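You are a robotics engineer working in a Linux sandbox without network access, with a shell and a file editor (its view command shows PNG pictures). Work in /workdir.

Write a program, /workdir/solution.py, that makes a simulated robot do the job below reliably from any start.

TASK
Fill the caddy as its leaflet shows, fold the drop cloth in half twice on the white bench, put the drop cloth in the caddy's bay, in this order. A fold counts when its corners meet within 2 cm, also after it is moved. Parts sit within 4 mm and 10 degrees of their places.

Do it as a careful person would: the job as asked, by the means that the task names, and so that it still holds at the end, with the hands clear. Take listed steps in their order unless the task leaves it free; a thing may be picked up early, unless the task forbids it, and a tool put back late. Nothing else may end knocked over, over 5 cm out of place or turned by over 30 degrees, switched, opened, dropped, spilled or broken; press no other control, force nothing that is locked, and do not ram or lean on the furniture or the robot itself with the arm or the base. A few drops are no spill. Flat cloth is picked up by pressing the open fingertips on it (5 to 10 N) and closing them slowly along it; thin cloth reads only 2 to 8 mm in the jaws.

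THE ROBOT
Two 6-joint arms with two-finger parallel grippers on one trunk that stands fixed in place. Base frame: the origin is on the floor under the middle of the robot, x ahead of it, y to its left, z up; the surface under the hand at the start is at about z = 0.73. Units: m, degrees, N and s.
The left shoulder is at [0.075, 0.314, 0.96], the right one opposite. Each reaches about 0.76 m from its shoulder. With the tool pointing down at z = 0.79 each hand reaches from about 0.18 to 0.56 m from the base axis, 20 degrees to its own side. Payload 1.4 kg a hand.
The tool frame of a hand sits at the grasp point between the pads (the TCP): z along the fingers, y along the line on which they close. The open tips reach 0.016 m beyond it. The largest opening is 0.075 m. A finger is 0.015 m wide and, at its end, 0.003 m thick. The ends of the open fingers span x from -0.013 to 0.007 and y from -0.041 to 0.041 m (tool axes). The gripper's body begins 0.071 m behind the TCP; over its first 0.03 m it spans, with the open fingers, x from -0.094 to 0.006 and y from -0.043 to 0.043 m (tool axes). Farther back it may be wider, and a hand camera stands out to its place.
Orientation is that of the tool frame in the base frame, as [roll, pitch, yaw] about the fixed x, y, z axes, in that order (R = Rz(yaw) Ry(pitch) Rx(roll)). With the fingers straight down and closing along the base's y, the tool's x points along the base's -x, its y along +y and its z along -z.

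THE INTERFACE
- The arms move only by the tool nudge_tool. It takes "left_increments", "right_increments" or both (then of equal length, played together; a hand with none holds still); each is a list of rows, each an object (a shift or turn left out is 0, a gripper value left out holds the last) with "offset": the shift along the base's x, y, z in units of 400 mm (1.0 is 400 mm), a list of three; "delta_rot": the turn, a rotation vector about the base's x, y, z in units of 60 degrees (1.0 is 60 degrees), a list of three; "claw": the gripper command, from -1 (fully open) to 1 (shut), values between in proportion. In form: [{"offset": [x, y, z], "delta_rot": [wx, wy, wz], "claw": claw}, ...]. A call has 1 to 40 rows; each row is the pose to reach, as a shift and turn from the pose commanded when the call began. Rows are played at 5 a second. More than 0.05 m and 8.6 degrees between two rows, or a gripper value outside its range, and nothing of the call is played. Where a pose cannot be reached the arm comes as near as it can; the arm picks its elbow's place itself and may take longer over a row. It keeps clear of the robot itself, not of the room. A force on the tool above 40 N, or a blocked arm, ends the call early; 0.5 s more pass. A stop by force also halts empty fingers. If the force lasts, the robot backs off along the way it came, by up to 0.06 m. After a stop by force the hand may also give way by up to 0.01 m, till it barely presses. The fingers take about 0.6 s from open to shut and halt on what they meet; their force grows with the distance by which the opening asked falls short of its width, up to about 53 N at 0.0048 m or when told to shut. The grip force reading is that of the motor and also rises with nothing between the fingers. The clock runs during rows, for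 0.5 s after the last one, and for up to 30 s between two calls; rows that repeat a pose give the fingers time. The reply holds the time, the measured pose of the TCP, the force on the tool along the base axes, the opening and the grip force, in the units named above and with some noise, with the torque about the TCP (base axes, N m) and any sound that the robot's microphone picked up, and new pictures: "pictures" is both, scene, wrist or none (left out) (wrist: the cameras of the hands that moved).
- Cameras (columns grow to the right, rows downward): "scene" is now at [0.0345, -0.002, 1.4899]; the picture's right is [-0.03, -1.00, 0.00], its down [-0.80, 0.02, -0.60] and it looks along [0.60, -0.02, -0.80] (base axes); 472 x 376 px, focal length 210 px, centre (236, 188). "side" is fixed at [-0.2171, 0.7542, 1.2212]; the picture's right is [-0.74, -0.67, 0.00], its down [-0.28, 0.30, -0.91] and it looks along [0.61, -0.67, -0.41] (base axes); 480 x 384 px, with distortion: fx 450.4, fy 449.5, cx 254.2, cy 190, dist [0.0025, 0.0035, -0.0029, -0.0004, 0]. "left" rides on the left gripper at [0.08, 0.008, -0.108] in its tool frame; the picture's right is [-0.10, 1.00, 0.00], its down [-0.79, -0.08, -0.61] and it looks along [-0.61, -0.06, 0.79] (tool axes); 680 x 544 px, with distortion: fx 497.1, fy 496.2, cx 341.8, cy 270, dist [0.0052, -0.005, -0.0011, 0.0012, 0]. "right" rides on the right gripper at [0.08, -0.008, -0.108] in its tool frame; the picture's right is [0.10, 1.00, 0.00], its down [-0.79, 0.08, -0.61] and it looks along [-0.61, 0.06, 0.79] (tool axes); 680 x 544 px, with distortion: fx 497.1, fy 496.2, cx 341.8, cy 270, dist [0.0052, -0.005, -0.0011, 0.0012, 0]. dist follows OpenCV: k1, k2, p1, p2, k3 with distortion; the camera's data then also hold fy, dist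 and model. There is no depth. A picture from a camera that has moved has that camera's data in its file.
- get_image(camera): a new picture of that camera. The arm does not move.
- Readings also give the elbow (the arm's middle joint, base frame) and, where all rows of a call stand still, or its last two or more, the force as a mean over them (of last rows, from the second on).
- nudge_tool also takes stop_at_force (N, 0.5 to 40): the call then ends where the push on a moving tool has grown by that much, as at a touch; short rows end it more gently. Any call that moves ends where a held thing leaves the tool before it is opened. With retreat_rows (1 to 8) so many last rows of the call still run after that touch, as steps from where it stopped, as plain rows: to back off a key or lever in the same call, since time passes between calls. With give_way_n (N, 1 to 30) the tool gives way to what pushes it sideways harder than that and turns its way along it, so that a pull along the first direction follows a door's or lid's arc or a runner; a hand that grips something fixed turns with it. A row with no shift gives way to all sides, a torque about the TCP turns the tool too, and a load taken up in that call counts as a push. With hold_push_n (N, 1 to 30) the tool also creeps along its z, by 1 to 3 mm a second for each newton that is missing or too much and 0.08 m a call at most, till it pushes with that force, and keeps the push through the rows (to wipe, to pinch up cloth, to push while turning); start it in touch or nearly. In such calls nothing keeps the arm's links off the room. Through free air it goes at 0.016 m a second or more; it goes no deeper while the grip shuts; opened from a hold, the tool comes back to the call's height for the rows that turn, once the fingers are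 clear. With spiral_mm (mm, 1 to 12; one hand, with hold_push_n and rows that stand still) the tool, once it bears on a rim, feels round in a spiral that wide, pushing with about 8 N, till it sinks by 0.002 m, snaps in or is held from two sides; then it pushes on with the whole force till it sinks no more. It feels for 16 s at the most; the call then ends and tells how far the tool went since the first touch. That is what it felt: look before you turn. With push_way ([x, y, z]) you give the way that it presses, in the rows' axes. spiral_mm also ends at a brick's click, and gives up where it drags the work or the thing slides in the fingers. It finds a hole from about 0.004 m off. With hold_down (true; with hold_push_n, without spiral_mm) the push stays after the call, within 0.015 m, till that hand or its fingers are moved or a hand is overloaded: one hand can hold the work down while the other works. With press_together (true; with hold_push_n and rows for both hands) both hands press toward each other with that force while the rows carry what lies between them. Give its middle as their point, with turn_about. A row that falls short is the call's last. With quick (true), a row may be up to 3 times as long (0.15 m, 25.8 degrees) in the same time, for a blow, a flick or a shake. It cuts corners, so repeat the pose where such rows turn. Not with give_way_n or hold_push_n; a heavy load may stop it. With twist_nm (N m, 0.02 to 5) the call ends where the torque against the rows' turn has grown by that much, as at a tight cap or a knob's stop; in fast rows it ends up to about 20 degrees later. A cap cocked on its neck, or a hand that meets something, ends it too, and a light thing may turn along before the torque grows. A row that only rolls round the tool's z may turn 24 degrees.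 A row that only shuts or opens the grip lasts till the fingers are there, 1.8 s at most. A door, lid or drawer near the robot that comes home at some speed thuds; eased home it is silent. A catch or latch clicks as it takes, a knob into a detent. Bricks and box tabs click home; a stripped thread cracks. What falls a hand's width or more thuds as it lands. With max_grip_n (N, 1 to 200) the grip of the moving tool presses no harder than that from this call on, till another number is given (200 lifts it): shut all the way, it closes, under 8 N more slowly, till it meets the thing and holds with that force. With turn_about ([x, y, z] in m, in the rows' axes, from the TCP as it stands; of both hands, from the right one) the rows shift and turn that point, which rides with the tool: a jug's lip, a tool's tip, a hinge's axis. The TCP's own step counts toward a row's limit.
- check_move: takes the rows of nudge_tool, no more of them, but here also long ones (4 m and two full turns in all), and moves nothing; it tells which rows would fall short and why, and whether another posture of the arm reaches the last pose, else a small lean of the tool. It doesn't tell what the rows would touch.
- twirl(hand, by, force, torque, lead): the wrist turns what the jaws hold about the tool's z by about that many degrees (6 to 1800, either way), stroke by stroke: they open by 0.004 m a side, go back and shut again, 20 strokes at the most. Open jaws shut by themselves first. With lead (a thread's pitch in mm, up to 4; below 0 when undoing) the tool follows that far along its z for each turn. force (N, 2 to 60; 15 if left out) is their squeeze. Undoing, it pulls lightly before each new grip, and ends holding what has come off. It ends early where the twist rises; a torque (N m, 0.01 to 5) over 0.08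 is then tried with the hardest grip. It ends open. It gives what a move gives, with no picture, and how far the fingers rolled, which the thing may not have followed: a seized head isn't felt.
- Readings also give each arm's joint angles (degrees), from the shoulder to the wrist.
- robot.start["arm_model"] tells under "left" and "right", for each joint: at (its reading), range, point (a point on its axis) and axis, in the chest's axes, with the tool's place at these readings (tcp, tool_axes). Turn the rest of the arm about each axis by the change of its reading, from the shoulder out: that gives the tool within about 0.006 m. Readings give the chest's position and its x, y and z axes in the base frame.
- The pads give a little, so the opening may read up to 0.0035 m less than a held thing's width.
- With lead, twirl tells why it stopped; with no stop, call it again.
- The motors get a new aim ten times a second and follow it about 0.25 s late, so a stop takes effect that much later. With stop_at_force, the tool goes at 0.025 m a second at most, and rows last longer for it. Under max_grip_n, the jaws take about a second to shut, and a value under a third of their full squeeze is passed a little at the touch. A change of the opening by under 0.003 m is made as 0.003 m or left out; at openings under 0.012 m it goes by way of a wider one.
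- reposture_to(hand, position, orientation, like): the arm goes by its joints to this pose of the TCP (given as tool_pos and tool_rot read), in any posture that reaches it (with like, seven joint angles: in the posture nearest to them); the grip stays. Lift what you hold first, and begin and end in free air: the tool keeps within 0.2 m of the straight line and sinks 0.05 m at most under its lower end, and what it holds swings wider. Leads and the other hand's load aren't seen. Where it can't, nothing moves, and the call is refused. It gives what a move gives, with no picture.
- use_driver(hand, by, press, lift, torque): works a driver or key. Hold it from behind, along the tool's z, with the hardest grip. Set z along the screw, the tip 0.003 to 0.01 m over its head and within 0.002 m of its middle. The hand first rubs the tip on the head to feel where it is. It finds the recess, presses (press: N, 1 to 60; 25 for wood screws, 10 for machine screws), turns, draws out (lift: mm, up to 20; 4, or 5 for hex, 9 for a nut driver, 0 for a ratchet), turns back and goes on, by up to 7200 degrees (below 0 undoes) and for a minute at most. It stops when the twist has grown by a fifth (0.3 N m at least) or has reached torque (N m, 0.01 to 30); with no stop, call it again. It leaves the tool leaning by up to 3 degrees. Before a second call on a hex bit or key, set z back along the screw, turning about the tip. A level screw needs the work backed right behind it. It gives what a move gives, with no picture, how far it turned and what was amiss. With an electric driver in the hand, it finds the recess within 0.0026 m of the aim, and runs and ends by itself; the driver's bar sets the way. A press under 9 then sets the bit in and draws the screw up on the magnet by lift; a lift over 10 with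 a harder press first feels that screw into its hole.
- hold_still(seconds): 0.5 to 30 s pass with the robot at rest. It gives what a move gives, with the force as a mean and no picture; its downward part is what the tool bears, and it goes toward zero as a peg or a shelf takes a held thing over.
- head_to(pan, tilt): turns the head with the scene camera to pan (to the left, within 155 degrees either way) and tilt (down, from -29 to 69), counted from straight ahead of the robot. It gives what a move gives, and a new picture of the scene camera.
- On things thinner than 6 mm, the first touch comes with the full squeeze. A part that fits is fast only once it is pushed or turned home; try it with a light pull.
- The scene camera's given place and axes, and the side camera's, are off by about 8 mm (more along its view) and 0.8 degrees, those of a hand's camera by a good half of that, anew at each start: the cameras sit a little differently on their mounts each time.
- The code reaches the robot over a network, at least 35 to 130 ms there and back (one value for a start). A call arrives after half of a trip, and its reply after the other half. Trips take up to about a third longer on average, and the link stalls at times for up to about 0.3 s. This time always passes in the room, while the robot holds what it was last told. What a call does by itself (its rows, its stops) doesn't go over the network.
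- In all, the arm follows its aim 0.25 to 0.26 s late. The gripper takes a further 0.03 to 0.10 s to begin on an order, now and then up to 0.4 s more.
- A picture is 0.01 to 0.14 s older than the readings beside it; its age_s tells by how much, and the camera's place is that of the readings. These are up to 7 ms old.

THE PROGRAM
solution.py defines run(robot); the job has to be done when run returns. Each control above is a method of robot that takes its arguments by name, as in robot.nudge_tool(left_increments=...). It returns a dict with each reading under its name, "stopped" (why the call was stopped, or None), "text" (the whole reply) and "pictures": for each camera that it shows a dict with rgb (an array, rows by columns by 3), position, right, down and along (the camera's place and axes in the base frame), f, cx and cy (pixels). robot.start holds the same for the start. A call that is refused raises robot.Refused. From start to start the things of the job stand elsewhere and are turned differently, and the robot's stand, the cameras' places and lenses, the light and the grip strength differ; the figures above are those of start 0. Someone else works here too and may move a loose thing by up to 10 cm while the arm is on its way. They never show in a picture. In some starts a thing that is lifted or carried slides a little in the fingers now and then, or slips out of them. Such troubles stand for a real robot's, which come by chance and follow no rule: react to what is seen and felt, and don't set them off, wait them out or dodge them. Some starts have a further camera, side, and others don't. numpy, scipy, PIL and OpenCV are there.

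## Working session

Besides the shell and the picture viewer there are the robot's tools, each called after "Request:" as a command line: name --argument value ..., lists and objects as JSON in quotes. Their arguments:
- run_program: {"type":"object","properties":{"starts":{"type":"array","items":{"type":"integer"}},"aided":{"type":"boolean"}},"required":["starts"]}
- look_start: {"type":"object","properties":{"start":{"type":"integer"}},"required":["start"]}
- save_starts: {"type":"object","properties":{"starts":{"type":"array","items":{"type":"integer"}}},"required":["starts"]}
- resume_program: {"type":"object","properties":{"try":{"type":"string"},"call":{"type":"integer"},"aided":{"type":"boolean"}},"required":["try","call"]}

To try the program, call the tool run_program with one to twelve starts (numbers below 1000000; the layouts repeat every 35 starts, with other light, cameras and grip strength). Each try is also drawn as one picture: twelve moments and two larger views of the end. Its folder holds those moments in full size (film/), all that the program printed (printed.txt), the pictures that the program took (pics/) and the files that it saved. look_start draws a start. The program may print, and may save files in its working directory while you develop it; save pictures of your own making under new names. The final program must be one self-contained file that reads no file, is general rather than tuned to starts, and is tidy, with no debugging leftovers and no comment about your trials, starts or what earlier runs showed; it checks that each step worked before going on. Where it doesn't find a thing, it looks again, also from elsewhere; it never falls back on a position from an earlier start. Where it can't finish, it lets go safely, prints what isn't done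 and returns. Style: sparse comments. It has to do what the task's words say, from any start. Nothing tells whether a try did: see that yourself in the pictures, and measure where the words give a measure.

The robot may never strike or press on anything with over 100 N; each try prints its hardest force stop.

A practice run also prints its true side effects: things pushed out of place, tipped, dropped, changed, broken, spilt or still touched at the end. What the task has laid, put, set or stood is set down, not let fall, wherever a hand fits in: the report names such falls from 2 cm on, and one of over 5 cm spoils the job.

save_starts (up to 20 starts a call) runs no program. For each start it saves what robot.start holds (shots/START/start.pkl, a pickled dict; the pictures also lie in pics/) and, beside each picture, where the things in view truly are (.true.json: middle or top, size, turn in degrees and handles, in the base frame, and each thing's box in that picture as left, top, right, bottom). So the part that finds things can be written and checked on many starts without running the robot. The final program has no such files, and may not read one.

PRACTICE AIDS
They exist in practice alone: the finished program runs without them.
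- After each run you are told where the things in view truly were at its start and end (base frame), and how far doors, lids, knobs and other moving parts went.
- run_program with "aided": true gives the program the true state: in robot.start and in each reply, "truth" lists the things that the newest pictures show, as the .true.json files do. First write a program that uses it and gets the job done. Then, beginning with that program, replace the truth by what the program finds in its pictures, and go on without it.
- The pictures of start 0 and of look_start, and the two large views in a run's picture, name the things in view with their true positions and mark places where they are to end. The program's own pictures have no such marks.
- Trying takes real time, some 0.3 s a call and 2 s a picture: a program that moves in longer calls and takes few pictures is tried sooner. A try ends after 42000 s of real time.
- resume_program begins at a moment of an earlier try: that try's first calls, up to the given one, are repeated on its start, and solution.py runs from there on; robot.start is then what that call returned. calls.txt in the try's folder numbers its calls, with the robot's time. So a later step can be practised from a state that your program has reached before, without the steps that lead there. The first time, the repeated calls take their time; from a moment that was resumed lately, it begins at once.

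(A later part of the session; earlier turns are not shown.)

```bash
cd /workdir; for s in $(ls -d runs/021_start*); do echo "== $s"; grep -E ">>" $s/log.txt | grep -v "change\|up w" | cut -c1-170; done | head -90
```

```text
== runs/021_start1
   >> FOLD1 [[-1,-3],[-1,-5]] K1 from left tip [[-7,-184],[-6,-181]]
   >> hem (0.042, 0.015, 0.003, 7) w 0.0067 [[-2,-12,3],[259,-13,-3],[261,-7,-4],[0,-9,1]]
   >> S 5 [[-18,9,287],[-9,45,27],[-14,51,20],[-15,15,285]] w 0.0045 0.0022
   >> S 9 [[170,3,103],[18,52,1],[8,60,1],[172,9,101]] w 0.0045 0.0022
   >> S 11 [[108,2,74],[10,55,1],[0,64,1],[108,7,71]] w 0.0042 0.0022
   >> S 13 [[60,57,25],[12,55,1],[2,63,1],[60,63,23]] w 0.0042 0.0022
   >> FOLD2 (0.042, 25, 0.022, 'back', 0.012) 16 [[-1,0,10],[4,-6,-4],[-6,2,-4],[3,3,0]] z 1
   >> hem (0.042, 0.015, 0.0045, 8) w 0.0045 [[-5,-12,8],[-17,-14,-4],[-3,-10,6],[-3,-9,5]]
   >> REL (0.042, 45, 0.012, 'back') got 43 20 [[1,2,8],[-6,-10,-6],[3,-1,-3],[1,8,1]] z 1
   >> hem (0.042, 0.015, 0.0045, 8) w 0.0045 [[-7,-8,16],[-14,-15,0],[-1,-10,2],[-2,-3,2]]
   >> REL (0.042, 25, 0.034, 'back') got 24 27 [[1,4,3],[-11,-13,-4],[8,0,0],[2,9,0]] z 1
   >> hem (0.034, 0.015, 0.0045, 8) w 0.0086 [[-5,-11,22],[-13,-23,7],[-2,-16,12],[-5,-6,3]]
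   >> REL (0.034, 25, 0.022, 'back') got 24 35 [[2,6,8],[-11,-18,-7],[9,-4,0],[0,15,0]] z 1
   >> hem (0.042, 0.015, 0.0045, 8) w 0.0106 [[-3,-11,26],[-6,-15,4],[-3,-15,10],[-8,-2,8]]
   >> REL (0.042, 0, 0.012, 'back') got -0 25 [[2,-1,10],[-5,-8,-13],[5,-1,1],[-2,11,3]] z 1
   >> hem (0.042, 0.015, 0.0045, 8) w 0.0042 [[-8,-11,30],[-21,-21,3],[-7,-15,14],[-5,2,11]]
   >> bay cost 0.90
   >> hang 45 [[2,1,19],[5,-8,-25],[4,-1,3],[-12,8,3]] z 263
   >> over 45 [[-2,1,19],[0,-12,-24],[2,-3,4],[-1,14,1]] z 198
   >> laid 53 [[10,2,18],[-15,-12,-26],[4,-3,6],[1,13,2]] z 17
   >> BAY (0.042, 25, 0.022) got 21 32 [[0,0,16],[-1,-7,-15],[4,-8,-2],[-2,14,3]] z 7
   >> in bay [[-40,-96,38],[-41,-103,7],[-36,-104,20],[-41,-81,25]]
== runs/021_start12
   >> FOLD1 [[0,-4],[-1,-5]] K1 from left tip [[11,-181],[11,-178]]
   >> hem (0.042, 0.015, 0.003, 7) w 0.0042 [[-4,-18,4],[254,-7,-1],[264,5,-2],[-2,-16,0]]
   >> S 5 [[-16,-6,287],[-7,27,29],[-12,40,18],[-14,-4,283]] w 0.004 0.0022
   >> S 9 [[163,-6,112],[37,32,1],[11,47,1],[164,-3,108]] w 0.004 0.0022
   >> S 11 [[113,1,86],[36,31,1],[10,49,1],[112,3,81]] w 0.004 0.0022
== runs/021_start13
   >> FOLD1 [[-1,-3],[-1,-6]] K1 from left tip [[-4,-184],[-3,-181]]
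   >> hem (0.042, 0.015, 0.003, 7) w 0.0035 [[-1,-20,0],[251,-19,-2],[264,-7,-2],[0,-14,2]]
   >> S 5 [[-20,-3,285],[0,47,30],[0,59,22],[-19,3,288]] w 0.0032 0.0022
   >> S 9 [[180,-3,97],[25,57,2],[13,65,1],[182,4,100]] w 0.0032 0.0022
   >> S 11 [[116,-4,64],[23,59,2],[10,66,1],[117,2,66]] w 0.003 0.0022
== runs/021_start15
   >> FOLD1 [[0,-7],[-6,-10]] K1 from left tip [[7,-183],[7,-177]]
   >> hem (0.042, 0.015, 0.003, 7) w 0.0076 [[-5,-16,2],[260,2,-2],[262,13,-2],[-3,-11,-2]]
   >> S 5 [[-20,-3,284],[-12,56,19],[-13,57,17],[-19,3,279]] w 0.0038 0.0023
   >> S 9 [[168,-2,99],[10,56,2],[-2,60,1],[169,4,94]] w 0.0038 0.0023
   >> S 11 [[115,1,80],[6,58,2],[-7,63,1],[116,8,75]] w 0.0038 0.0023
   >> S 13 [[56,51,35],[6,57,2],[-6,63,1],[55,57,30]] w 0.0038 0.0023
   >> FOLD2 (0.042, 25, 0.034, 'back', 0.012) 22 [[5,-6,5],[1,2,-2],[-11,8,-2],[5,-4,0]] z 1
   >> hem (0.042, 0.015, 0.0045, 8) w 0.0038 [[-5,-19,14],[-21,-18,-3],[-2,-6,-1],[-9,-17,12]]
   >> REL (0.042, 45, 0.028, 'back') got 43 25 [[7,-7,7],[-1,1,-2],[-10,9,-4],[3,-3,0]] z 1
   >> hem (0.042, 0.015, 0.0045, 8) w 0.0072 [[-3,-25,10],[-7,-7,-4],[-4,-4,-1],[-4,-18,12]]
   >> REL (0.042, 45, 0.012, 'back') got 44 33 [[10,-8,9],[-11,-5,-16],[-2,12,-1],[3,1,8]] z 2
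   >> hem (0.042, 0.015, 0.0045, 8) w 0.0049 [[-7,-20,18],[-6,-14,7],[-3,-2,1],[-10,-4,27]]
   >> REL (0.042, 0, 0.012, 'back') got -1 26 [[6,-11,3],[0,-3,-2],[-3,11,-7],[-3,3,8]] z 3
   >> hem (0.034, 0.015, 0.0045, 8) w 0.0072 [[-2,-24,11],[-5,-18,2],[-4,-5,-2],[-5,-7,19]]
   >> REL (0.034, 25, 0.022, 'back') got 25 35 [[13,-12,3],[-1,-3,-1],[-11,12,-7],[-2,3,3]] z 5
   >> hem (0.042, 0.015, 0.0045, 8) w 0.0057 [[3,-26,11],[-7,-15,9],[-6,-1,5],[-6,-11,19]]
   >> bay cost 1.44
   >> hang 26 [[-2,14,-2],[4,-1,-3],[-5,-12,-4],[3,-1,7]] z 286
   >> over 30 [[6,-15,-2],[-2,-1,-1],[-4,14,-5],[1,2,8]] z 219
   >> laid 30 [[2,-16,-1],[-2,-1,-1],[-4,14,-4],[4,3,7]] z 33
   >> BAY (0.042, 25, 0.022) got 27 33 [[16,-9,2],[-11,-8,0],[-6,15,-5],[1,2,4]] z 10
   >> in bay [[31,119,17],[58,117,15],[53,95,10],[46,108,19]]
== runs/021_start16
   >> FOLD1 [[-2,-3],[-3,-9]] K1 from left tip [[12,-184],[14,-180]]
   >> hem (0.042, 0.015, 0.003, 7) w 0.0 [[-188,-100,-33],[107,-51,-32],[109,-43,-33],[-184,-97,-35]]
   >> S 5 [[-87,104,127],[83,104,1],[81,113,1],[-52,138,116]] w 0.0 0.0022
   >> S 9 [[71,97,20],[87,104,1],[83,113,1],[79,135,8]] w 0.0 0.0022
   >> S 11 [[71,98,20],[87,104,1],[83,113,1],[79,135,8]] w 0.0 0.0022
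   >> S 13 [[59,101,15],[81,106,1],[78,116,1],[69,136,3]] w 0.0 0.0022
   >> FOLD2 (0.042, 45, 0.028, 'back', 0.012) 40 [[-13,-14,10],[10,-9,-5],[6,1,-5],[-3,23,-1]] z 1
   >> hem (0.042, 0.015, 0.0045, 8) w 0.0069 [[-15,-26,13],[5,-26,-4],[3,-16,-4],[-5,2,-2]]
   >> REL (0.042, 25, 0.022, 'back') got 21 51 [[3,27,7],[7,-22,-3],[2,-15,-3],[-11,10,1]] z 1
   >> hem (0.054, 0.015, 0.0045, 8) w 0.007 [[-8,16,11],[-7,-35,-5],[-5,-31,-5],[-7,-4,3]]
   >> REL (0.054, 45, 0.012, 'back') got 41 65 [[-7,27,15],[3,-7,-11],[20,-24,-14],[-16,4,10]] z 1
== runs/021_start2
   >> FOLD1 [[-1,-3],[-1,-4]] K1 from left tip [[-12,-184],[-11,-181]]
   >> hem (0.042, 0.015, 0.003, 7) w 0.0025 [[0,-11,1],[262,-22,0],[264,-17,-1],[0,-7,0]]
   >> S 5 [[-20,6,289],[-11,41,28],[-13,65,11],[-19,10,288]] w 0.0022 0.0022
   >> S 9 [[172,9,97],[27,59,1],[7,79,1],[172,13,97]] w 0.0022 0.0022
   >> S 11 [[113,7,70],[23,59,1],[4,79,1],[112,12,69]] w 0.0022 0.0022
   >> S 13 [[64,60,14],[19,62,1],[-1,83,1],[63,64,14]] w 0.0022 0.0022
   >> FOLD2 (0.042, 45, 0.012, 'back', 0.012) 46 [[10,-11,-1],[-6,-7,-4],[-23,16,-4],[19,2,8]] z 1
   >> hem (0.042, 0.015, 0.0045, 8) w 0.0062 [[-9,-23,1],[-13,-21,-3],[-4,2,-1],[11,-13,0]]
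   >> REL (0.042, 25, 0.022, 'back') got 25 49 [[8,-11,1],[-20,-5,-1],[-17,13,-1],[29,3,0]] z 1
   >> hem (0.042, 0.015, 0.0045, 8) w 0.0064 [[-3,-25,6],[-5,-17,-2],[-4,-2,-1],[13,-11,2]]
   >> REL (0.042, 45, 0.028, 'back') got 44 58 [[6,-12,2],[-15,-1,-3],[-24,12,0],[33,1,-1]] z 1
   >> hem (0.042, 0.015, 0.0045, 8) w 0.0031 [[0,-24,5],[-2,-10,-2],[-3,0,1],[25,-15,3]]
   >> REL (0.042, 45, 0.014, 'out') got 44 73 [[40,-5,3],[-20,-4,-3],[-32,8,-3],[13,1,5]] z 1
== runs/021_start3
   >> FOLD1 [[0,-9],[-3,-9]] K1 from left tip [[-19,-182],[-19,-173]]
   >> hem (0.042, 0.015, 0.003, 7) w 0.0 [[-266,-101,-33],[29,-112,-35],[32,-103,-35],[-266,-91,-35]]
   >> S 5 [[-52,93,129],[59,129,1],[52,134,1],[-44,112,125]] w 0.0 0.0021
   >> S 9 [[91,73,6],[62,131,1],[55,133,1],[94,93,23]] w 0.0 0.0021
   >> S 11 [[86,68,7],[62,131,1],[55,133,1],[91,97,22]] w 0.0 0.0021
```

```bash
cd /workdir; cat dev/sheet.py; grep -n "CLOTH" runs/019_start2/log.txt | cut -c1-60 | tail -22; grep -n "CLOTH" runs/019_start1/log.txt | cut -c1-60 | tail -6;  for s in 3 5 7 8; do echo == $s; grep -E ">>" runs/019_start$s/log.txt | grep -A6 "regrip" | cut -c1-130; done
```

```text
# sheet.py run cam calls... -> /tmp/s.png ; cam may be a list like side,left ; crop via env CROP=x0,y0,x1,y1 (side/scene), K scale
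exec(open('/workdir/dev/lib.py').read())
run,cams=sys.argv[1],sys.argv[2].split(',');C=calls(run);want=[int(x) for x in sys.argv[3:]]
crop=[int(x) for x in os.environ['CROP'].split(',')] if 'CROP' in os.environ else None
W=int(os.environ.get('W',400));ims=[]
for i in want:
    for j in range(i,len(C)):
        p=C[j][2].get('pictures') or {}
        hit=[c for c in cams if c in p]
        if hit:
            for c in hit:
                im=cv2.imdecode(p[c]['rgb'],1)[...,::-1]
                if crop: im=im[crop[1]:crop[3],crop[0]:crop[2]]
                im=cv2.resize(im,(W,int(W*im.shape[0]/im.shape[1])),interpolation=cv2.INTER_CUBIC if W>im.shape[1] else cv2.INTER_AREA).copy()
                cv2.putText(im,f'{j} {c}',(4,16),0,.5,(0,0,255),2);ims.append(im)
            break
n=int(os.environ.get('N',4));h=max(i.shape[0] for i in ims)
out=np.zeros((h*((len(ims)+n-1)//n),W*n,3),np.uint8)
for k,im in enumerate(ims): out[h*(k//n):h*(k//n)+im.shape[0],W*(k%n):W*(k%n+1)]=im
cv2.imwrite(os.environ.get('O','/tmp/s.png'),out)
45:   CLOTH pinched 44 t 97 [[0.256, -0.009, 0.733], [0.447,
50:   CLOTH two L85 d25 hang 46 t 105 [[0.568, -0.114, 0.77]
54:   CLOTH two L85 d25 touch 48 t 110 [[0.545, -0.118, 0.73
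58:   CLOTH two L85 d25 laid 50 t 113 [[0.513, -0.116, 0.731
64:   CLOTH two L58 d25 hang 52 t 118 [[0.567, -0.114, 0.763
68:   CLOTH two L58 d25 touch 54 t 122 [[0.556, -0.114, 0.73
72:   CLOTH two L58 d25 laid 56 t 125 [[0.521, -0.113, 0.731
75:   CLOTH FREE 60 t 129 [[0.522, -0.114, 0.731], [0.527, -
77:   CLOTH packet 63 t 146 [[0.522, -0.114, 0.731], [0.527,
80:   CLOTH scoop 70 t 156 [[0.523, -0.114, 0.731], [0.529, 
83:   CLOTH scoop 72 t 159 [[0.539, -0.119, 0.731], [0.544, 
86:   CLOTH regrip (2, 58, 0.03, 0.035, 0) w 0.0034 75 t 161
90:   CLOTH mid L58 d25 hang 77 t 166 [[0.528, -0.041, 0.744
93:   CLOTH mid L58 d25 touch 79 t 169 [[0.525, -0.037, 0.73
96:   CLOTH mid L58 d25 laid 81 t 173 [[0.498, -0.036, 0.731
99:   CLOTH FREE 85 t 176 [[0.498, -0.036, 0.731], [0.523, -
101:   CLOTH packet 86 t 180 [[0.498, -0.036, 0.731], [0.523
109:   CLOTH regrip (1, 0.03) w 0.0031 96 t 192 [[0.498, -0.
113:   CLOTH mid L10 d25 hang 98 t 197 [[0.525, -0.046, 0.73
116:   CLOTH mid L10 d25 touch 100 t 200 [[0.524, -0.044, 0.
119:   CLOTH mid L10 d25 laid 102 t 203 [[0.519, -0.023, 0.7
122:   CLOTH FREE 106 t 207 [[0.521, -0.022, 0.731], [0.555,
90:   CLOTH two L58 d25 laid 62 t 137 [[0.52, -0.109, 0.731]
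93:   CLOTH FREE 66 t 140 [[0.52, -0.11, 0.731], [0.531, -0.
97:   CLOTH fromB L45 d25 hang 70 t 159 [[0.489, 0.125, 0.89
100:   CLOTH fromB L45 d25 touch 72 t 163 [[0.45, 0.065, 0.7
103:   CLOTH fromB L45 d25 laid 74 t 168 [[0.362, 0.047, 0.7
106:   CLOTH FREE 78 t 172 [[0.363, 0.049, 0.731], [0.412, -
== 3
   >> regrip (1, 0.02) w 0.0 121 [[41,45,-3],[5,60,2],[-26,-48,2],[-20,-58,-3]] z 1
   >> FREE 120 [[42,44,-1],[4,60,-1],[-25,-47,3],[-20,-57,-1]] z 1
   >> scoop 120 [[42,44,-1],[4,60,-1],[-26,-47,3],[-20,-57,-1]] z 1
   >> scoop 116 [[41,40,-1],[4,59,0],[-24,-44,2],[-20,-55,-1]] z 1
   >> regrip (2, 58, 0.03, 0.035, 0) w 0.0 113 [[40,41,-1],[4,56,0],[-24,-43,3],[-20,-54,-1]] z 1
   >> FREE 113 [[40,41,-1],[4,56,0],[-24,-43,3],[-20,-54,-1]] z 1
== 5
   >> regrip (1, 0.04) w 0.003 49 [[7,-11,5],[19,10,-4],[-30,8,-4],[4,-8,2]] z 1
   >> mid L10 d25 hang 38 [[6,-10,13],[1,18,5],[-8,-5,-22],[1,-4,6]] z 8
   >> mid L10 d25 touch 46 [[0,-17,0],[10,28,0],[-4,0,-2],[-5,-10,1]] z 1
   >> mid L10 d25 laid 47 [[9,-16,1],[14,26,-1],[-23,-3,-1],[1,-6,0]] z 1
   >> lean got [10] K moved 44 len 111
   >> FREE 48 [[9,-15,1],[14,26,-1],[-24,-4,-1],[1,-6,0]] z 1
== 7
   >> regrip (2, 66, 0.06, 0.04, 0) w 0.0 18 [[8,3,-3],[8,4,2],[-8,-3,3],[-7,-3,-1]] z 1
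   >> FREE 19 [[8,3,-4],[8,4,1],[-8,-4,3],[-7,-3,-2]] z 1
   >> regrip (1, 0.03) w 0.0029 23 [[6,3,-3],[12,4,2],[-10,-4,3],[-8,-3,-1]] z 1
   >> mid L10 d25 hang 28 [[9,-2,-4],[-11,9,12],[-4,-4,-4],[6,-2,-4]] z 1
   >> mid L10 d25 touch 24 [[9,-3,-1],[-12,9,0],[-2,-4,0],[6,-2,0]] z 1
   >> mid L10 d25 laid 23 [[5,-4,-2],[-2,15,-1],[-5,-7,3],[3,-4,-1]] z 1
   >> lean got [12] K moved 40 len 115
   >> FREE 20 [[6,-3,-2],[-5,13,-1],[-4,-7,3],[4,-3,-1]] z 1
== 8
```

```bash
cd /workdir; cat src/a_base.py src/b_arm.py
```

```text
"""Fill the paint caddy, fold the drop cloth twice and lay it in the caddy's bay."""
from contextlib import contextmanager, suppress
from copy import copy
from functools import cache, reduce
from itertools import chain
from typing import NamedTuple

import cv2
import numpy as np
from numpy import cos, pi, radians, sin
from numpy.linalg import norm
from scipy import ndimage
from scipy.optimize import least_squares
from scipy.spatial.transform import Rotation

BENCH = 0.73
EAST, NORTH, UP = np.eye(3)
OPEN = 0.075


class Trouble(Exception):
    """A step could not be done."""


class Blocked(Trouble):
    """The arm did not get where it was sent."""


class Dropped(Exception):
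    """What the hand held is gone."""


# ---------------------------------------------------------------- geometry

def turn(vector):
    return Rotation.from_rotvec(vector).as_matrix()


def turn_of(matrix):
    return Rotation.from_matrix(matrix).as_rotvec()


def about(axis, angle):
    angle = np.asarray(angle)[..., None, None]
    cross = np.cross(np.eye(3), axis)
    return np.eye(3) + sin(angle) * cross + (1 - cos(angle)) * (cross @ cross)


def unit(v):
    return v / np.maximum(norm(v, axis=-1, keepdims=True), 1e-12)


def level(angle):
    """Horizontal unit vectors."""
    return np.stack([cos(angle), sin(angle), np.zeros_like(angle)], -1)


def bearing(v):
    return np.arctan2(v[..., 1], v[..., 0])


def wrap(angle):
    return (angle + pi) % (2 * pi) - pi


def at_height(point, z):
    return np.array([point[0], point[1], z])


def frame_along(axis, side):
    x = unit(np.cross(side, axis))
    return np.c_[x, np.cross(axis, x), axis]


def hand_frame(heading, pitch):
    """Fingers down, then leaning forward by pitch towards heading."""
    return about(UP, heading) @ about(NORTH, pi - pitch)


# -------------------------------------------------------------- kinematics

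SHOULDER, UPPER_ARM, FOREARM, WRIST = np.array([[0.02, 0, 0.96], [0, 0, 0.264], [0.245, 0, 0.06], [0.074, 0, 0]])
TOOL_OFFSET = np.array([0.044, 0, 0.1663])
TOOL_AT_ZERO = about(NORTH, pi / 2)
JOINT_LOW = radians([-140, -88, -72, -88, -88, -118])
JOINT_HIGH = radians([140, 118, 85, 88, 88, 118])


def forward(base, q):
    """TCP, tool axes, and a point and an axis for each joint; for one or many postures."""
    q = np.moveaxis(q, -1, 0)
    swing = about(UP, q[0])
    upper, fore, wrist = (swing @ about(NORTH, angle) for angle in np.cumsum(q[1:4], 0))
    R = wrist @ about(UP, q[4]) @ about(EAST, q[5]) @ TOOL_AT_ZERO
    zero = np.zeros_like(R[..., 0])
    points = base + np.cumsum([zero, swing @ SHOULDER, upper @ UPPER_ARM, fore @ FOREARM, wrist @ WRIST, zero], 0)
    axes = np.array([swing[..., 2], swing[..., 1], swing[..., 1], swing[..., 1], wrist[..., 2], R[..., 2]])
    return points[5] + R @ TOOL_OFFSET, R, points, axes


def inverse(base, p, R):
    """Joint angles for one or many tool poses; the elbow bends past its limit where the arm is too short."""
    centre = p - R @ TOOL_OFFSET - base
    swing = bearing(centre)
    M = about(UP, -swing) @ R @ TOOL_AT_ZERO.T
    dip = np.arctan2(-M[..., 2, 0], M[..., 0, 0])
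    r = np.hypot(centre[..., 0], centre[..., 1]) - SHOULDER[0] - WRIST[0] * cos(dip)
    z = centre[..., 2] - SHOULDER[2] + WRIST[0] * sin(dip)
    upper, fore = norm(UPPER_ARM), norm(FOREARM)
    stretch = (r * r + z * z - upper ** 2 - fore ** 2) / (2 * upper * fore)
    bend = np.arccos(np.clip(stretch, -1, 1)) - np.sqrt(np.maximum(stretch - 1, 0))
    lift = np.arctan2(r, z) - np.arctan2(fore * sin(bend), upper + fore * cos(bend))
    elbow = bend - np.arctan2(FOREARM[0], FOREARM[2])
    return np.stack([swing, lift, elbow, dip - lift - elbow, np.arcsin(np.clip(M[..., 1, 0], -1, 1)),
                     np.arctan2(-M[..., 1, 2], M[..., 1, 1])], -1)


def margins(q):
    return np.minimum(q - JOINT_LOW, JOINT_HIGH - q)


class Arm:
    """One arm: its calibration, and commands that lead each joint by its friction lag."""

    def __init__(self, name, start):
        self.name = name
        self.side = 1 if name == 'left' else -1
        self.base = np.array([0.06, 0.3 * self.side, 0])
        self.offsets, self.shift, self.tilt = np.zeros(6), np.zeros(3), np.zeros(3)
        self.read(start)
        self.aim = self.q.copy()
        self.opening = OPEN
        self.lag = np.stack([np.zeros(6), radians([0.25, 1.1, 0.8, 0.6, 0.7, 0.7])], 1)
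        self.lag_cov = np.tile(np.diag(radians([0.3, 0.25]) ** 2), (6, 1, 1))
        camera = start['pictures'][name]
        p, R = forward(self.base, self.q)[:2]
        self.eye = R.T @ (camera['position'] - p), R.T @ camera_axes(camera)
        self.attempt, self.failures, self.shyness = None, [], 0

    @contextmanager
    def wary(self):
        """If the step fails, keep away from the pose that was attempted, and from the trunk if the arm was stopped."""
        try:
            yield
        except Trouble as trouble:
            log('TROUBLE', trouble)  #D
            self.failures.append(self.attempt)
            self.shyness += 0.005 * isinstance(trouble, Blocked)

    def take_heart(self):
        self.failures, self.shyness = [], 0

    def read(self, reply):
        R = Rotation.from_euler('xyz', reply[self.name + '_tool_rot'], degrees=True).as_matrix()
        self.q = inverse(self.base, np.array(reply[self.name + '_tool_pos']), R)
        self.width = reply[self.name + '_width']
        self.force = np.array(reply[self.name + '_contact_force'])

    @property
    def mount(self):
        """The shift and turn by which the whole arm is off."""
        pivot, R = self.base + 0.96 * UP, turn(self.tilt + [0.002 * self.side, -0.015, 0])
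        return pivot - R @ pivot + self.shift, R

    def chain(self, q=None):
        """Like forward, but as the arm truly stands."""
        origin, M = self.mount
        p, R, points, axes = forward(self.base, (self.q if q is None else q) + self.offsets)
        return p @ M.T + origin, M @ R, points @ M.T + origin, axes @ M.T

    def pose(self, q=None):
        return self.chain(q)[:2]

    def joints(self, p, R):
        origin, M = self.mount
        return inverse(self.base, (p - origin) @ M, M.T @ R) - self.offsets

    def slack(self, p, R):
        """How far the joints stay from their limits, in radians; negative out of reach."""
        return margins(self.joints(p, R)).min(-1)

    def jacobian(self, point):
        """How a point that rides with the tool moves with each joint."""
        _, _, origins, axes = self.chain()
        return np.cross(axes, point - origins).T

    def raised(self, p, R, z):
        """The pose lifted to at least that height, and drawn in as far as the reach demands."""
        if z <= p[2]:
            return p, R
        points = at_height(p, z) - np.outer(np.arange(0, 0.15, 0.005), level(bearing(p - self.base)))
        return points[np.argmax(self.slack(points, R) > 0.03)], R

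    def line(self, poses, start=None):
        """Joint path along straight lines through the poses."""
        q = self.q if start is None else start
        path, (p0, R0) = [q[None]], self.pose(q)
        for p, R in poses:
            w = turn_of(R @ R0.T)
            t = np.linspace(0, 1, 2 + int(max(norm(p - p0) / 0.01, norm(w) / 0.04)))[1:, None]
            path.append(self.joints(p0 + t * (p - p0), turn(t * w) @ R0))
            p0, R0 = p, R
        return self.checked(np.vstack(path))

    def arc(self, pose, start=None):
        """Joint path that turns all joints evenly."""
        q, goal = self.q if start is None else start, self.joints(*pose)
        return self.checked(np.linspace(q, goal, 2 + int(np.abs(goal - q).max() / 0.03)))

    def checked(self, path):
        if (margins(path[1:]) + [0, 0, 0.2, 0, 0, 0]).min() < -0.07:
            raise Trouble(f'the {self.name} hand cannot reach')
        return path

    def effort(self, path):
        """Progress along a joint path, in rows at full speed."""
        p, R = forward(self.base, path)[:2]
        shifts, turns = norm(np.diff(p, axis=0), axis=1), norm(turn_of(R[1:] @ R[:-1].mT), axis=1)
        return np.r_[0, np.cumsum(np.maximum(shifts / 0.04, turns / 0.125) + 1e-6)]

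    def lead(self, path):
        """Commands that drag the joints along the path."""
        middle, half = self.lag.T
        aims, aim, q = [], self.aim, self.q
        for goal in path:
            moving = np.abs(goal - q) > 0.08 * half + radians(0.02)
            aim = np.where(moving, goal + middle + half * np.sign(goal - q), aim)
            q = np.where(moving, goal, q)
            aims.append(np.clip(aim, JOINT_LOW, JOINT_HIGH))
        return aims

    def learn(self, before, aims):
        """Update each joint's dead band from the lag that is left after a free move."""
        middle, half = self.lag.T
        q, way = before, np.zeros(6)
        for aim in aims:
            dragged = np.clip(q, aim - middle - half, aim - middle + half)
            way = np.where(np.abs(dragged - q) > 1e-4, np.sign(dragged - q), way)
            q = dragged
        for j in np.flatnonzero(way):
            h = np.array([1, way[j]])
            travel = min(np.abs(self.q - before).max(), 0.5)
            cov = self.lag_cov[j] + np.diag(radians([0.3, 0.15]) ** 2) * (travel + 0.02)
            gain = cov @ h / (h @ cov @ h + radians(0.15) ** 2)
            self.lag[j] += gain * (self.aim[j] - self.q[j] - h @ self.lag[j])
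            self.lag_cov[j] = cov - np.outer(gain, h @ cov)
        self.lag[:, 1] = np.clip(self.lag[:, 1], radians(0.1), radians(2))
        self.lag[:, 0] = np.clip(self.lag[:, 0], *(self.aim - self.q + np.outer([-1.2, 1.2], self.lag[:, 1])))

    def forget_aim(self):
        """The robot has reset its command to about where the arm is."""
        self.aim = self.q.copy()
        self.lag[:, 0] = 0
        self.lag_cov[:] = np.diag(radians([0.6, 0.1]) ** 2)


def camera_axes(picture):
    u, _, vt = np.linalg.svd(np.c_[picture['right'], picture['down'], picture['along']])
    return u @ vt


class Body:
    """Plays joint paths on the robot."""

    def __init__(self, robot):
        self.robot = robot
        self.left, self.right = self.arms = Arm('left', robot.start), Arm('right', robot.start)
        self.reply = robot.start

    def call(self, control, **arguments):
        self.reply = getattr(self.robot, control)(**arguments)
        for arm in self.arms:
            arm.read(self.reply)
        return self.reply

    def send(self, aims, openings=None, **options):
        """One call through the commanded joint angles; steps that are too long are split."""
        poses = {arm: [forward(arm.base, q)[:2] for q in [arm.aim, *aims[arm]]] for arm in aims}
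        count = len(next(iter(aims.values())))
        widths = {arm: np.r_[arm.opening, np.broadcast_to((openings or {}).get(arm, arm.opening), count)] for arm in aims}
        rows = {arm: [] for arm in aims}
        for i in range(count):
            steps = {arm: (way[i + 1][0] - way[i][0], turn_of(way[i + 1][1] @ way[i][1].T)) for arm, way in poses.items()}
            parts = 1 + int(max(max(norm(d) / 0.049, norm(w) / 0.147) for d, w in steps.values()))
            for arm, (d, w) in steps.items():
                p, R = poses[arm][i]
                rows[arm] += [(p + t * d, turn(t * w) @ R, widths[arm][i + 1]) for t in np.arange(1, parts + 1) / parts]
        origin = {arm: poses[arm][0] for arm in aims}
        total = len(next(iter(rows.values())))
        for first in range(0, total, 40):
            arguments = dict(options)
            if first + 40 < total:
                arguments.pop('pictures', None)
            for arm in aims:
                p0, R0 = origin[arm]
                arguments[arm.name + '_increments'] = [
                    {'offset': ((p - p0) / 0.4).tolist(), 'delta_rot': (turn_of(R @ R0.T) * 3 / pi).tolist(),
                     'claw': float(np.clip(1 - 2 * width / OPEN, -1, 1))} for p, R, width in rows[arm][first:first + 40]]
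                origin[arm] = rows[arm][first:first + 40][-1][:2]
            reply = self.call('nudge_tool', **arguments)
            short = [arm for arm in aims if reply['stopped'] or f'{arm.name} hand out of reach' in reply['text']]
            for arm in aims:
                arm.aim, arm.opening = aims[arm][-1], widths[arm][-1]
            for arm in short:
                arm.forget_aim()
            if short:
                return False
        return True

    def move(self, paths, speed=1.0, openings=None, free=True, rest=0, **options):
        """Run joint paths together, easing in and out. False if the robot stopped short."""
        efforts = {arm: arm.effort(path) for arm, path in paths.items()}
        length = max(effort[-1] for effort in efforts.values()) / speed
        pace = [1.0]
        while sum(pace) < length:
            i = np.arange(len(pace) + 1)
            pace = np.minimum(1, np.minimum(0.5 * (i + 1), 0.25 * 2.0 ** i[::-1]))
        t = np.r_[np.cumsum(pace) / sum(pace), np.ones(rest)]
        before = {arm: arm.q for arm in paths}
        aims = {arm: arm.lead(np.stack([np.interp(t * efforts[arm][-1], efforts[arm], joint) for joint in path.T], 1))
                for arm, path in paths.items()}
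        done = self.send(aims, openings, **options)
        if done and free:
            for arm in paths:
                arm.learn(before[arm], aims[arm])
        return done

    def reach(self, goals, within=0.002, tries=3, speed=0.5, **options):
        """Straight to the goal poses, then correct what is left."""
        for _ in range(tries):
            if not self.move({arm: arm.line([pose]) for arm, pose in goals.items()}, speed, **options):
                return False
            goals = {arm: (p, R) for arm, (p, R) in goals.items()
                     if norm(arm.pose()[0] - p) > within or norm(turn_of(arm.pose()[1] @ R.T)) > 10 * within}
            if not goals:
                break
        return True

    def inch(self, arm, *steps, free=True, **options):
        """Turn a few joints by these steps in turn, while their friction holds the others."""
        middle, half = arm.lag.T
        before, q, aims = arm.q, arm.q, []
        for step in steps:
            rows = 2 + int(np.abs(step).max() / 0.015)
            aims += list(q + middle + half * np.sign(step) + np.outer(np.arange(1, rows + 1) / rows, step))
            q = q + step
        done = self.send({arm: aims + aims[-1:]}, **options)
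        if done and free:
            arm.learn(before, aims)
        return done

    def ease(self, *arms):
        """Stop pushing, without moving."""
        return self.send({arm: [arm.q + arm.lag[:, 0]] * 2 for arm in arms})

    def grip(self, openings, rows=1, **options):
        """Change the openings evenly over some rows while the arms stand still."""
        ramps = {arm: np.linspace(min(arm.opening, arm.width) if width < arm.width else arm.width, width, rows + 1)[1:]
                 for arm, width in openings.items()}
        return self.send({arm: [arm.aim] * rows for arm in openings}, ramps, **options)
```

```bash
cd /workdir; W=440 N=3 python dev/sheet.py 019_start2 side 45 75 77 79 81 98 ; cp /tmp/s.png /tmp/s1.png; W=440 N=3 python dev/sheet.py 019_start1 side 69 71 73; cat src/e_world.py src/f_hands.py
```

```text
# ----------------------------------------------------------- room to move

DEPTH = 0.018


class Part:
    """A paint pot (named by its colour) or a brush (numbered), maybe sunk in a hole."""

    def __init__(self, name, foot, axis=UP, sunk=0):
        self.name, self.foot, self.axis = name, np.array(foot, float), np.array(axis, float)
        self.is_pot, self.sunk = name in PAINTS, sunk
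        self.radius, self.length = (0.015, 0.044) if self.is_pot else (0.007, 0.098)

    def __str__(self):
        return f'the {self.name} pot' if self.is_pot else f'brush {self.name + 1}'

    @property
    def upright(self):
        return self.axis[2] > 0.8

    @property
    def middle(self):
        return self.along(self.length / 2)

    def along(self, distance):
        return self.foot + np.multiply.outer(distance, self.axis)

    def moved(self, p, R):
        return Part(self.name, R @ self.foot + p, R @ self.axis, self.sunk)

    def seen_from(self, p, R):
        return Part(self.name, (self.foot - p) @ R, self.axis @ R, self.sunk)

    def reversed(self):
        return Part(self.name, self.along(self.length), -self.axis)

    def levelled(self):
        """Exactly standing or lying, if it nearly is."""
        axis = unit(self.axis * ([0, 0, 1] if abs(self.axis[2]) > 0.99 else [1, 1, 0] if abs(self.axis[2]) < 0.1 else 1))
        return Part(self.name, self.middle - axis * self.length / 2, axis, self.sunk)

    def distance(self, points):
        return cylinder_distance(points - self.middle, self.axis, self.radius, self.length)

    def spheres(self):
        centres = self.along(np.linspace(self.radius, self.length - self.radius, int(self.length / self.radius)))
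        return np.c_[centres, np.full(len(centres), 1.1 * self.radius)]


def outside(*excesses):
    return np.sqrt(sum(np.maximum(e, 0) ** 2 for e in excesses)) + np.minimum(reduce(np.maximum, excesses), 0)


def box_distance(points, low, high):
    return outside(*(np.maximum(a - x, x - b) for x, a, b in zip(np.moveaxis(points, -1, 0), low, high)))


def cylinder_distance(offsets, axis, radius, length):
    axial = offsets @ axis
    radial = np.sqrt(np.abs(np.einsum('...i,...i', offsets, offsets) - axial ** 2))
    return outside(radial - radius, np.abs(axial) - length / 2)


@cache
def hand_spheres(width):
    """The hand as spheres (x, y, z, radius) in the tool frame."""
    spheres = [(80, 0, -108, 24), (45, 0, -125, 14), (-44, 0, -120, 34), (-44, 0, -165, 42)]
    spheres += [(x, y, -86, 17) for x in (-79, -55, -31, -8) for y in (-42, -14, 14, 42)]
    for z, front, thick in ((15, -5, 3), (8, -10, 4.5), (0, -17, 5.5), (-8, -24, 7), (-17, -32, 9), (-28, -42, 14),
                            (-40, -53, 19), (-52, -66, 24), (-64, -82, 24)):
        pad = [(x, 0) for x in np.linspace(front, 6.5, 2 + int(-front / 11))]
        back = [(6.5, thick), (front / 2, 0.7 * thick), (front, 0.3 * thick)]
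        spheres += [(x, side * (500 * width + y), z, 0.5) for x, y in pad + back for side in (1, -1)]
    return np.array(spheres) / 1000


def placed(spheres, p, R):
    return spheres[:, :3] @ R.mT + p[..., None, :]


class World:
    """What is known about the bench."""

    def __init__(self, caddy, board, sheet, arms=()):
        self.arms = arms
        self.caddy, self.board, self.sheet = self.landmarks = caddy, board, sheet
        self.parts = {i: self.brush_at_home(i) for i in range(3)}
        self.done = set()

    def brush_at_home(self, i):
        return Part(i, self.board.world([0.052 * (i - 1), 0.105, Board.TOP]), sunk=DEPTH)

    def seat(self, name):
        """The part as it is to sit in the caddy."""
        return Part(name, self.caddy.world([*Caddy.HOLES[name][:2], Caddy.FLOOR]), sunk=DEPTH)

    def regions(self, points):
        """Which points lie over the bench, the cloth, the board and the caddy."""
        sheet, board, caddy = (mark.local(points)[..., :2] for mark in (self.sheet, self.board, self.caddy))
        bench = (np.abs(points[..., 0] - self.sheet.place[0]) < 0.27) & (np.abs(points[..., 1] + 0.1) < 0.7)
        return bench, *((np.abs(at) < half).all(-1) for at, half in ((sheet, Sheet.HALF), (board, (0.075, 0.145)), (caddy, (0.105, 0.188))))

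    def floor(self, points):
        bench, sheet, board, caddy = self.regions(points)
        block = caddy & (self.caddy.local(points)[..., 1] < -0.078)
        return BENCH + np.select([block, caddy, board, sheet, bench], [Caddy.TOP, Caddy.FLOOR, Board.TOP, 0.001, 0], np.nan)

    def albedo(self, points):
        """The colour of the ground as a multiple of the bench's."""
        bench, sheet, board, caddy = (region[..., None] for region in self.regions(points))
        bench = bench & (points[..., 1:2] < self.board.place[1] + 0.15)
        return np.select([caddy, board, sheet, bench], np.array(
            [(0.8, 0.69, 0.53), (0.77, 0.63, 0.44), (1.22, 1.19, 1.11), (1, 1, 1)]), np.nan)

    def distance(self, points, skip=()):
        """From points to the nearest thing other than the bench top; exact up to some centimetres."""
        def near(centre, radius):
            return box_distance(centre, low, high) < radius + 0.07

        flat = points.reshape(-1, 3).T.copy()
        low, high = flat.min(1, initial=9), flat.max(1, initial=-9)
        sheet = self.sheet.local(points)
        gaps = [np.maximum(0.82 * (Sheet.HALF[0] + 0.02 + 0.7 * sheet[..., 2] - sheet[..., 0]), np.abs(sheet[..., 1] + 0.03) - 0.27)]
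        if near(self.caddy.frame[0], 0.215):
            at = self.caddy.local(points)
            gaps += [np.maximum(box_distance(at, (-0.105, -0.078, -1), (0.105, 0.188, Caddy.RIM)),
                                -box_distance(at, (-0.1, -0.073, Caddy.FLOOR), (0.1, 0.183, 1))),
                     box_distance(at, (-0.105, -0.188, -1), (0.105, -0.078, Caddy.TOP))]
        if near(self.board.frame[0], 0.165):
            at = self.board.local(points)
            gaps += [box_distance(at, (-0.075, -0.145, -1), (0.075, 0.145, Board.TOP)),
                     box_distance(at, (-0.067, 0.09, -1), (0.067, 0.12, 0.03))]
        gaps += [part.distance(points) for name, part in self.parts.items() if name not in skip and near(part.middle, 0.03)]
        return reduce(np.minimum, gaps)

    def clearance(self, spheres, p, R, skip=()):
        points = placed(spheres, p, R)
        return (np.minimum(self.distance(points, skip), points[..., 2] - BENCH + 0.004) - spheres[:, 3]).min(-1)


def arm_spheres(posture, width):
    """Centres and radii of spheres that cover an arm, for one or many postures."""
    p, R, (_, shoulder, elbow, knuckle, wrist, _), axes = posture
    knob = elbow + 0.06 * unit(np.cross(knuckle - elbow, axes[2]))
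    links = [(a + t * (b - a), r) for a, b, r in ((shoulder, elbow, 0.04), (knob, knuckle, 0.035)) for t in (0.2, 0.4, 0.6, 0.8)]
    links += [(elbow, 0.055), (knob, 0.048), (knuckle, 0.045), (wrist, 0.04), (wrist + 0.06 * axes[4], 0.038)]
    hand = hand_spheres(width)
    hand = hand[(hand[:, 3] > 0.01) | (np.arange(len(hand)) % 7 == 0)]
    centres = np.concatenate([np.stack([centre for centre, _ in links], -2), placed(hand, p, R)], -2)
    return centres, np.r_[[r for _, r in links], hand[:, 3]]


def arms_gap(postures, width):
    """Room between the arms: the lesser of the true one and the one that the robot reckons with."""
    gaps = []
    for true in (0, 1):
        (a, ra), (b, rb) = (arm_spheres(arm.chain(q) if true else forward(arm.base, q), width) for arm, q in postures.items())
        squares = (a * a).sum(-1)[..., None] + (b * b).sum(-1)[..., None, :] - 2 * a @ b.mT
        gaps.append((np.sqrt(np.abs(squares)) - ra[:, None] - rb).min((-1, -2)))
    return np.minimum(*gaps)


def trunk_clearance(arm, spheres, p, R):
    """Distance to the robot's own trunk: the lesser of the true one and the one that the robot reckons with."""
    points = np.array([placed(spheres, p, R) + 0.004 * EAST, placed(spheres, *forward(arm.base, arm.joints(p, R))[:2])])
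    plate = box_distance(points, (-1, -0.405, 0.79), (0.167, 0.405, 0.86))
    shoulder = cylinder_distance(points - arm.base - 1.05 * UP, UP, 0.09, 0.4)
    return (np.minimum(plate, shoulder) - spheres[:, 3]).min((0, -1)) - arm.shyness


class Worker(Body):
    """Moves about the bench and looks at it."""

    def __init__(self, robot):
        super().__init__(robot)
        self.world = None

    def picture(self, arm):
        """What the arm's camera shows now."""
        pictures = self.reply.get('pictures') or {}
        if arm.name not in pictures:
            pictures = self.robot.get_image(camera=arm.name)['pictures']
        return View(pictures[arm.name], arm).hide_gripper()

    def parking(self, arm):
        out = radians(72) * arm.side
        return at_height(arm.base + 0.33 * level(out), 0.98), hand_frame(out, 0.1)

    def route(self, arm, pose, load=None, start=None):
        """The lowest joint path to the pose that keeps clear of everything."""
        spheres = hand_spheres(max(arm.opening, arm.width))
        spheres = spheres if load is None else np.vstack([spheres, load.spheres()])
        skip = () if load is None else (load.name,)
        start = arm.q if start is None else start
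        ends = arm.pose(start), pose
        best = -1, None
        for z in np.arange(min(ends[0][0][2], pose[0][2]), 1.02, 0.025):
            over = [arm.raised(p, R, z) for p, R in ends]
            try:
                rise = arm.line(over[:1], start)
                across = arm.arc(over[1], rise[-1])
                path = np.vstack([rise, across, arm.line([pose], across[-1])])
            except Trouble:
                continue
            p, R = arm.pose(path)
            wanted = np.minimum(0.02, 0.25 * np.minimum(norm(p - p[0], axis=1), norm(p - p[-1], axis=1)))
            margins = self.world.clearance(spheres, p, R, skip) - wanted, 4 * (trunk_clearance(arm, spheres, p, R) - 0.4 * wanted)
            margin = min(m.min() - min(0, m[0], m[-1]) for m in margins)
            best = max(best, (margin, path), key=lambda option: option[0])
            if margin >= -0.001:
                break
        if best[0] < -0.015:
            raise Trouble(f'no free way for the {arm.name} hand')
        return best[1]

    def travel(self, goals, load=None, speed=1.0, **options):
        paths = {arm: self.route(arm, pose, load) for arm, pose in goals.items()}
        for idle in set(self.arms) - set(goals):
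            if arms_gap({**paths, idle: idle.q}, OPEN).min() < 0.06:
                self.move({idle: self.route(idle, self.parking(idle))})
        self.move(paths, speed, **options)
        for arm, (p, _) in goals.items():
            if norm(arm.pose()[0] - p) > 0.03:
                raise Blocked(f'the {arm.name} hand was stopped on its way')

    def park(self, *arms):
        away = {arm: self.parking(arm) for arm in arms if norm(arm.pose()[0] - self.parking(arm)[0]) > 0.05}
        if away:
            self.travel(away)

    def viewpoint(self, arm, target, distance, swing, pitch, lowest=0.9, row=130):
        """The usable pose nearest to one that shows target in that row, swing degrees off the arm's direction."""
        swings, pitches, distances = (a.ravel() for a in np.meshgrid(
            np.arange(-60, 61, 15), np.arange(-25, 46, 10), np.arange(-0.09, 0.16, 0.03)))
        R = hand_frame(bearing(target - arm.base) + radians(swing + swings), radians(pitches))
        ray = R @ arm.eye[1] @ unit(np.array([0, (row - 270) / 497, 1]))
        p = target - ray * (distance + distances)[:, None] - R @ arm.eye[0]
        cost = np.abs(swings) / 30 + np.abs(pitches - pitch) / 20 + np.abs(distances) / 0.05
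        cost += 100 * ((arm.slack(p, R) < 0.08) | (p[:, 2] < lowest) | (trunk_clearance(arm, hand_spheres(OPEN), p, R) < 0.02))
        cost += 100 * (self.world.clearance(hand_spheres(OPEN), p, R) < 0.03) + 100 * (np.abs(bearing(p - arm.base)) > 1.6)
        best = cost.argmin()
        return (p[best], R[best]) if cost[best] < 100 else None

    def overview(self):
        """Rough places of caddy, board and cloth from the head camera."""
        self.move({arm: arm.arc(self.parking(arm)) for arm in self.arms}, openings={arm: OPEN for arm in self.arms})
        for pan, tilt in ((0, 56), (-12, 50), (12, 62)):
            view = View(self.call('head_to', pan=pan, tilt=tilt)['pictures']['scene'])
            found = [find_landmark(Caddy([0.47, -0.35, 0]), view, radians(np.arange(0, 360, 6))),
                     find_landmark(Board([0.42, 0.28, 0]), view, radians(np.arange(-180, 0, 6))),
                     find_landmark(Sheet([0.45, 0.05, 0]), view, radians(np.arange(-24, 25, 4)))]
            if min(share for _, share in found) > 0.35:
                return World(*(mark for mark, _ in found), self.arms)
        raise Trouble('caddy, board and cloth were not all found')

    def look_down(self):
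        """Pictures of the landmarks from high up and from many sides, with the postures."""
        world = self.world
        holes, board, sheet = world.caddy.world([0, -0.12, 0.02]), world.board.frame[0], world.sheet
        wishes = {self.left: [(board + [-0.06, 0, 0], 0.42, 0, -15), (board + [-0.14, 0.02, 0], 0.36, 10, -25),
                              (board + [0.03, 0.03, 0], 0.36, 50, -5), (board + [0.17, 0.02, 0], 0.36, 0, -15),
                              (board + [0.13, 0, 0], 0.32, -50, 5), (board + [0.1, -0.03, 0], 0.3, 30, 25),
                              (sheet.world([0.08, 0.05, 0]), 0.34, 0, 25), (sheet.world([-0.13, 0.12, 0]), 0.33, -30, 5)],
                  self.right: [(holes, 0.36, 0, -5), (holes, 0.26, -45, 5), (holes, 0.22, 0, 35), (holes, 0.24, 45, 15),
                               (sheet.world([-0.1, -0.08, 0]), 0.33, 20, 5), (sheet.world([0.1, -0.08, 0]), 0.32, -20, 25),
                               (holes, 0.2, 15, -15), (world.caddy.frame[0], 0.36, -15, 15)]}
        shots = {arm: [] for arm in self.arms}
        for pair in zip(*wishes.values()):
            goals = {arm: self.viewpoint(arm, *wish) or self.parking(arm) for arm, wish in zip(wishes, pair)}
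            if goals[self.left][0][1] - goals[self.right][0][1] < 0.25:
                goals[self.right] = self.parking(self.right)
            self.move({arm: arm.arc(pose) for arm, pose in goals.items()}, rest=1, pictures='wrist')
            for arm in goals:
                shots[arm].append((self.reply['pictures'][arm.name], arm.q))
        return shots

    def look_across(self):
        """Low pictures from where each arm reaches over to the other's side."""
        world, views = self.world, []
        for arm, mark in ((self.right, world.board), (self.left, world.caddy)):
            for x, y, pitch, swing in ((0.3, 0.02, 0.4, 0.4), (0.35, 0.08, 0.6, 0)):
                p = np.array([x, 0.5 * world.sheet.place[1] - 0.02 - y * arm.side, 0.875])
                heading = bearing(p - arm.base)
                heading += np.clip(wrap(bearing(mark.frame[0] - p) - heading), -swing, swing)
                with suppress(Trouble):
                    self.travel({arm: (p, hand_frame(heading, pitch))}, rest=1, pictures='wrist')
                    views.append(self.picture(arm))
        return views

    def refine(self, sightings, views):
        """Adjust all to these sightings, and then to ever closer ones in the views."""
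        world = self.world
        for scale in (20, 6, 2):
            adjust(sightings, self.arms, world.landmarks, scale)
        for reach in (5, 3, 2):
            sightings = [s for view in views for s in sight(view, world.landmarks, reach)]
            adjust(sightings, self.arms, world.landmarks, reach / 4)
        world.parts = {i: world.brush_at_home(i) for i in range(3)}
        return sightings

    def survey(self):
        """Calibrate both arms on the landmarks. Gives the left hand's pictures from above."""
        world, views, sightings = self.world, [], []
        for (arm, shots), mark in zip(self.look_down().items(), (world.board, world.caddy)):
            if not calibrate_eye(arm, [picture for picture, _ in shots]):
                raise Trouble(f'the {arm.name} camera does not show its fingers')
            own = [View(picture, arm, q).hide_gripper() for picture, q in shots]
            if calibrate_arm(arm, own, mark) < 150:
                raise Trouble(f'the {arm.name} camera does not show its landmark')
            sheet = sweep(world.sheet, own, 0.04, 0.004, radians(np.arange(-4, 5)), 4)[0][1]
            sightings += [s for view in own for s in sight(view, [mark])]
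            sightings += [(view, world.sheet, *rest) for view in own for _, _, *rest in sight(view, [sheet], 5)]
            views += own
        sightings = self.refine(sightings, views)
        low = [view for view in self.look_across() if lock_on(view, world.landmarks, 35)]
        log('low views', len(low))  #D
        self.refine(sightings + [s for view in low for s in sight(view, world.landmarks)], views + low)
        return [view for view in views if view.arm is self.left]
```

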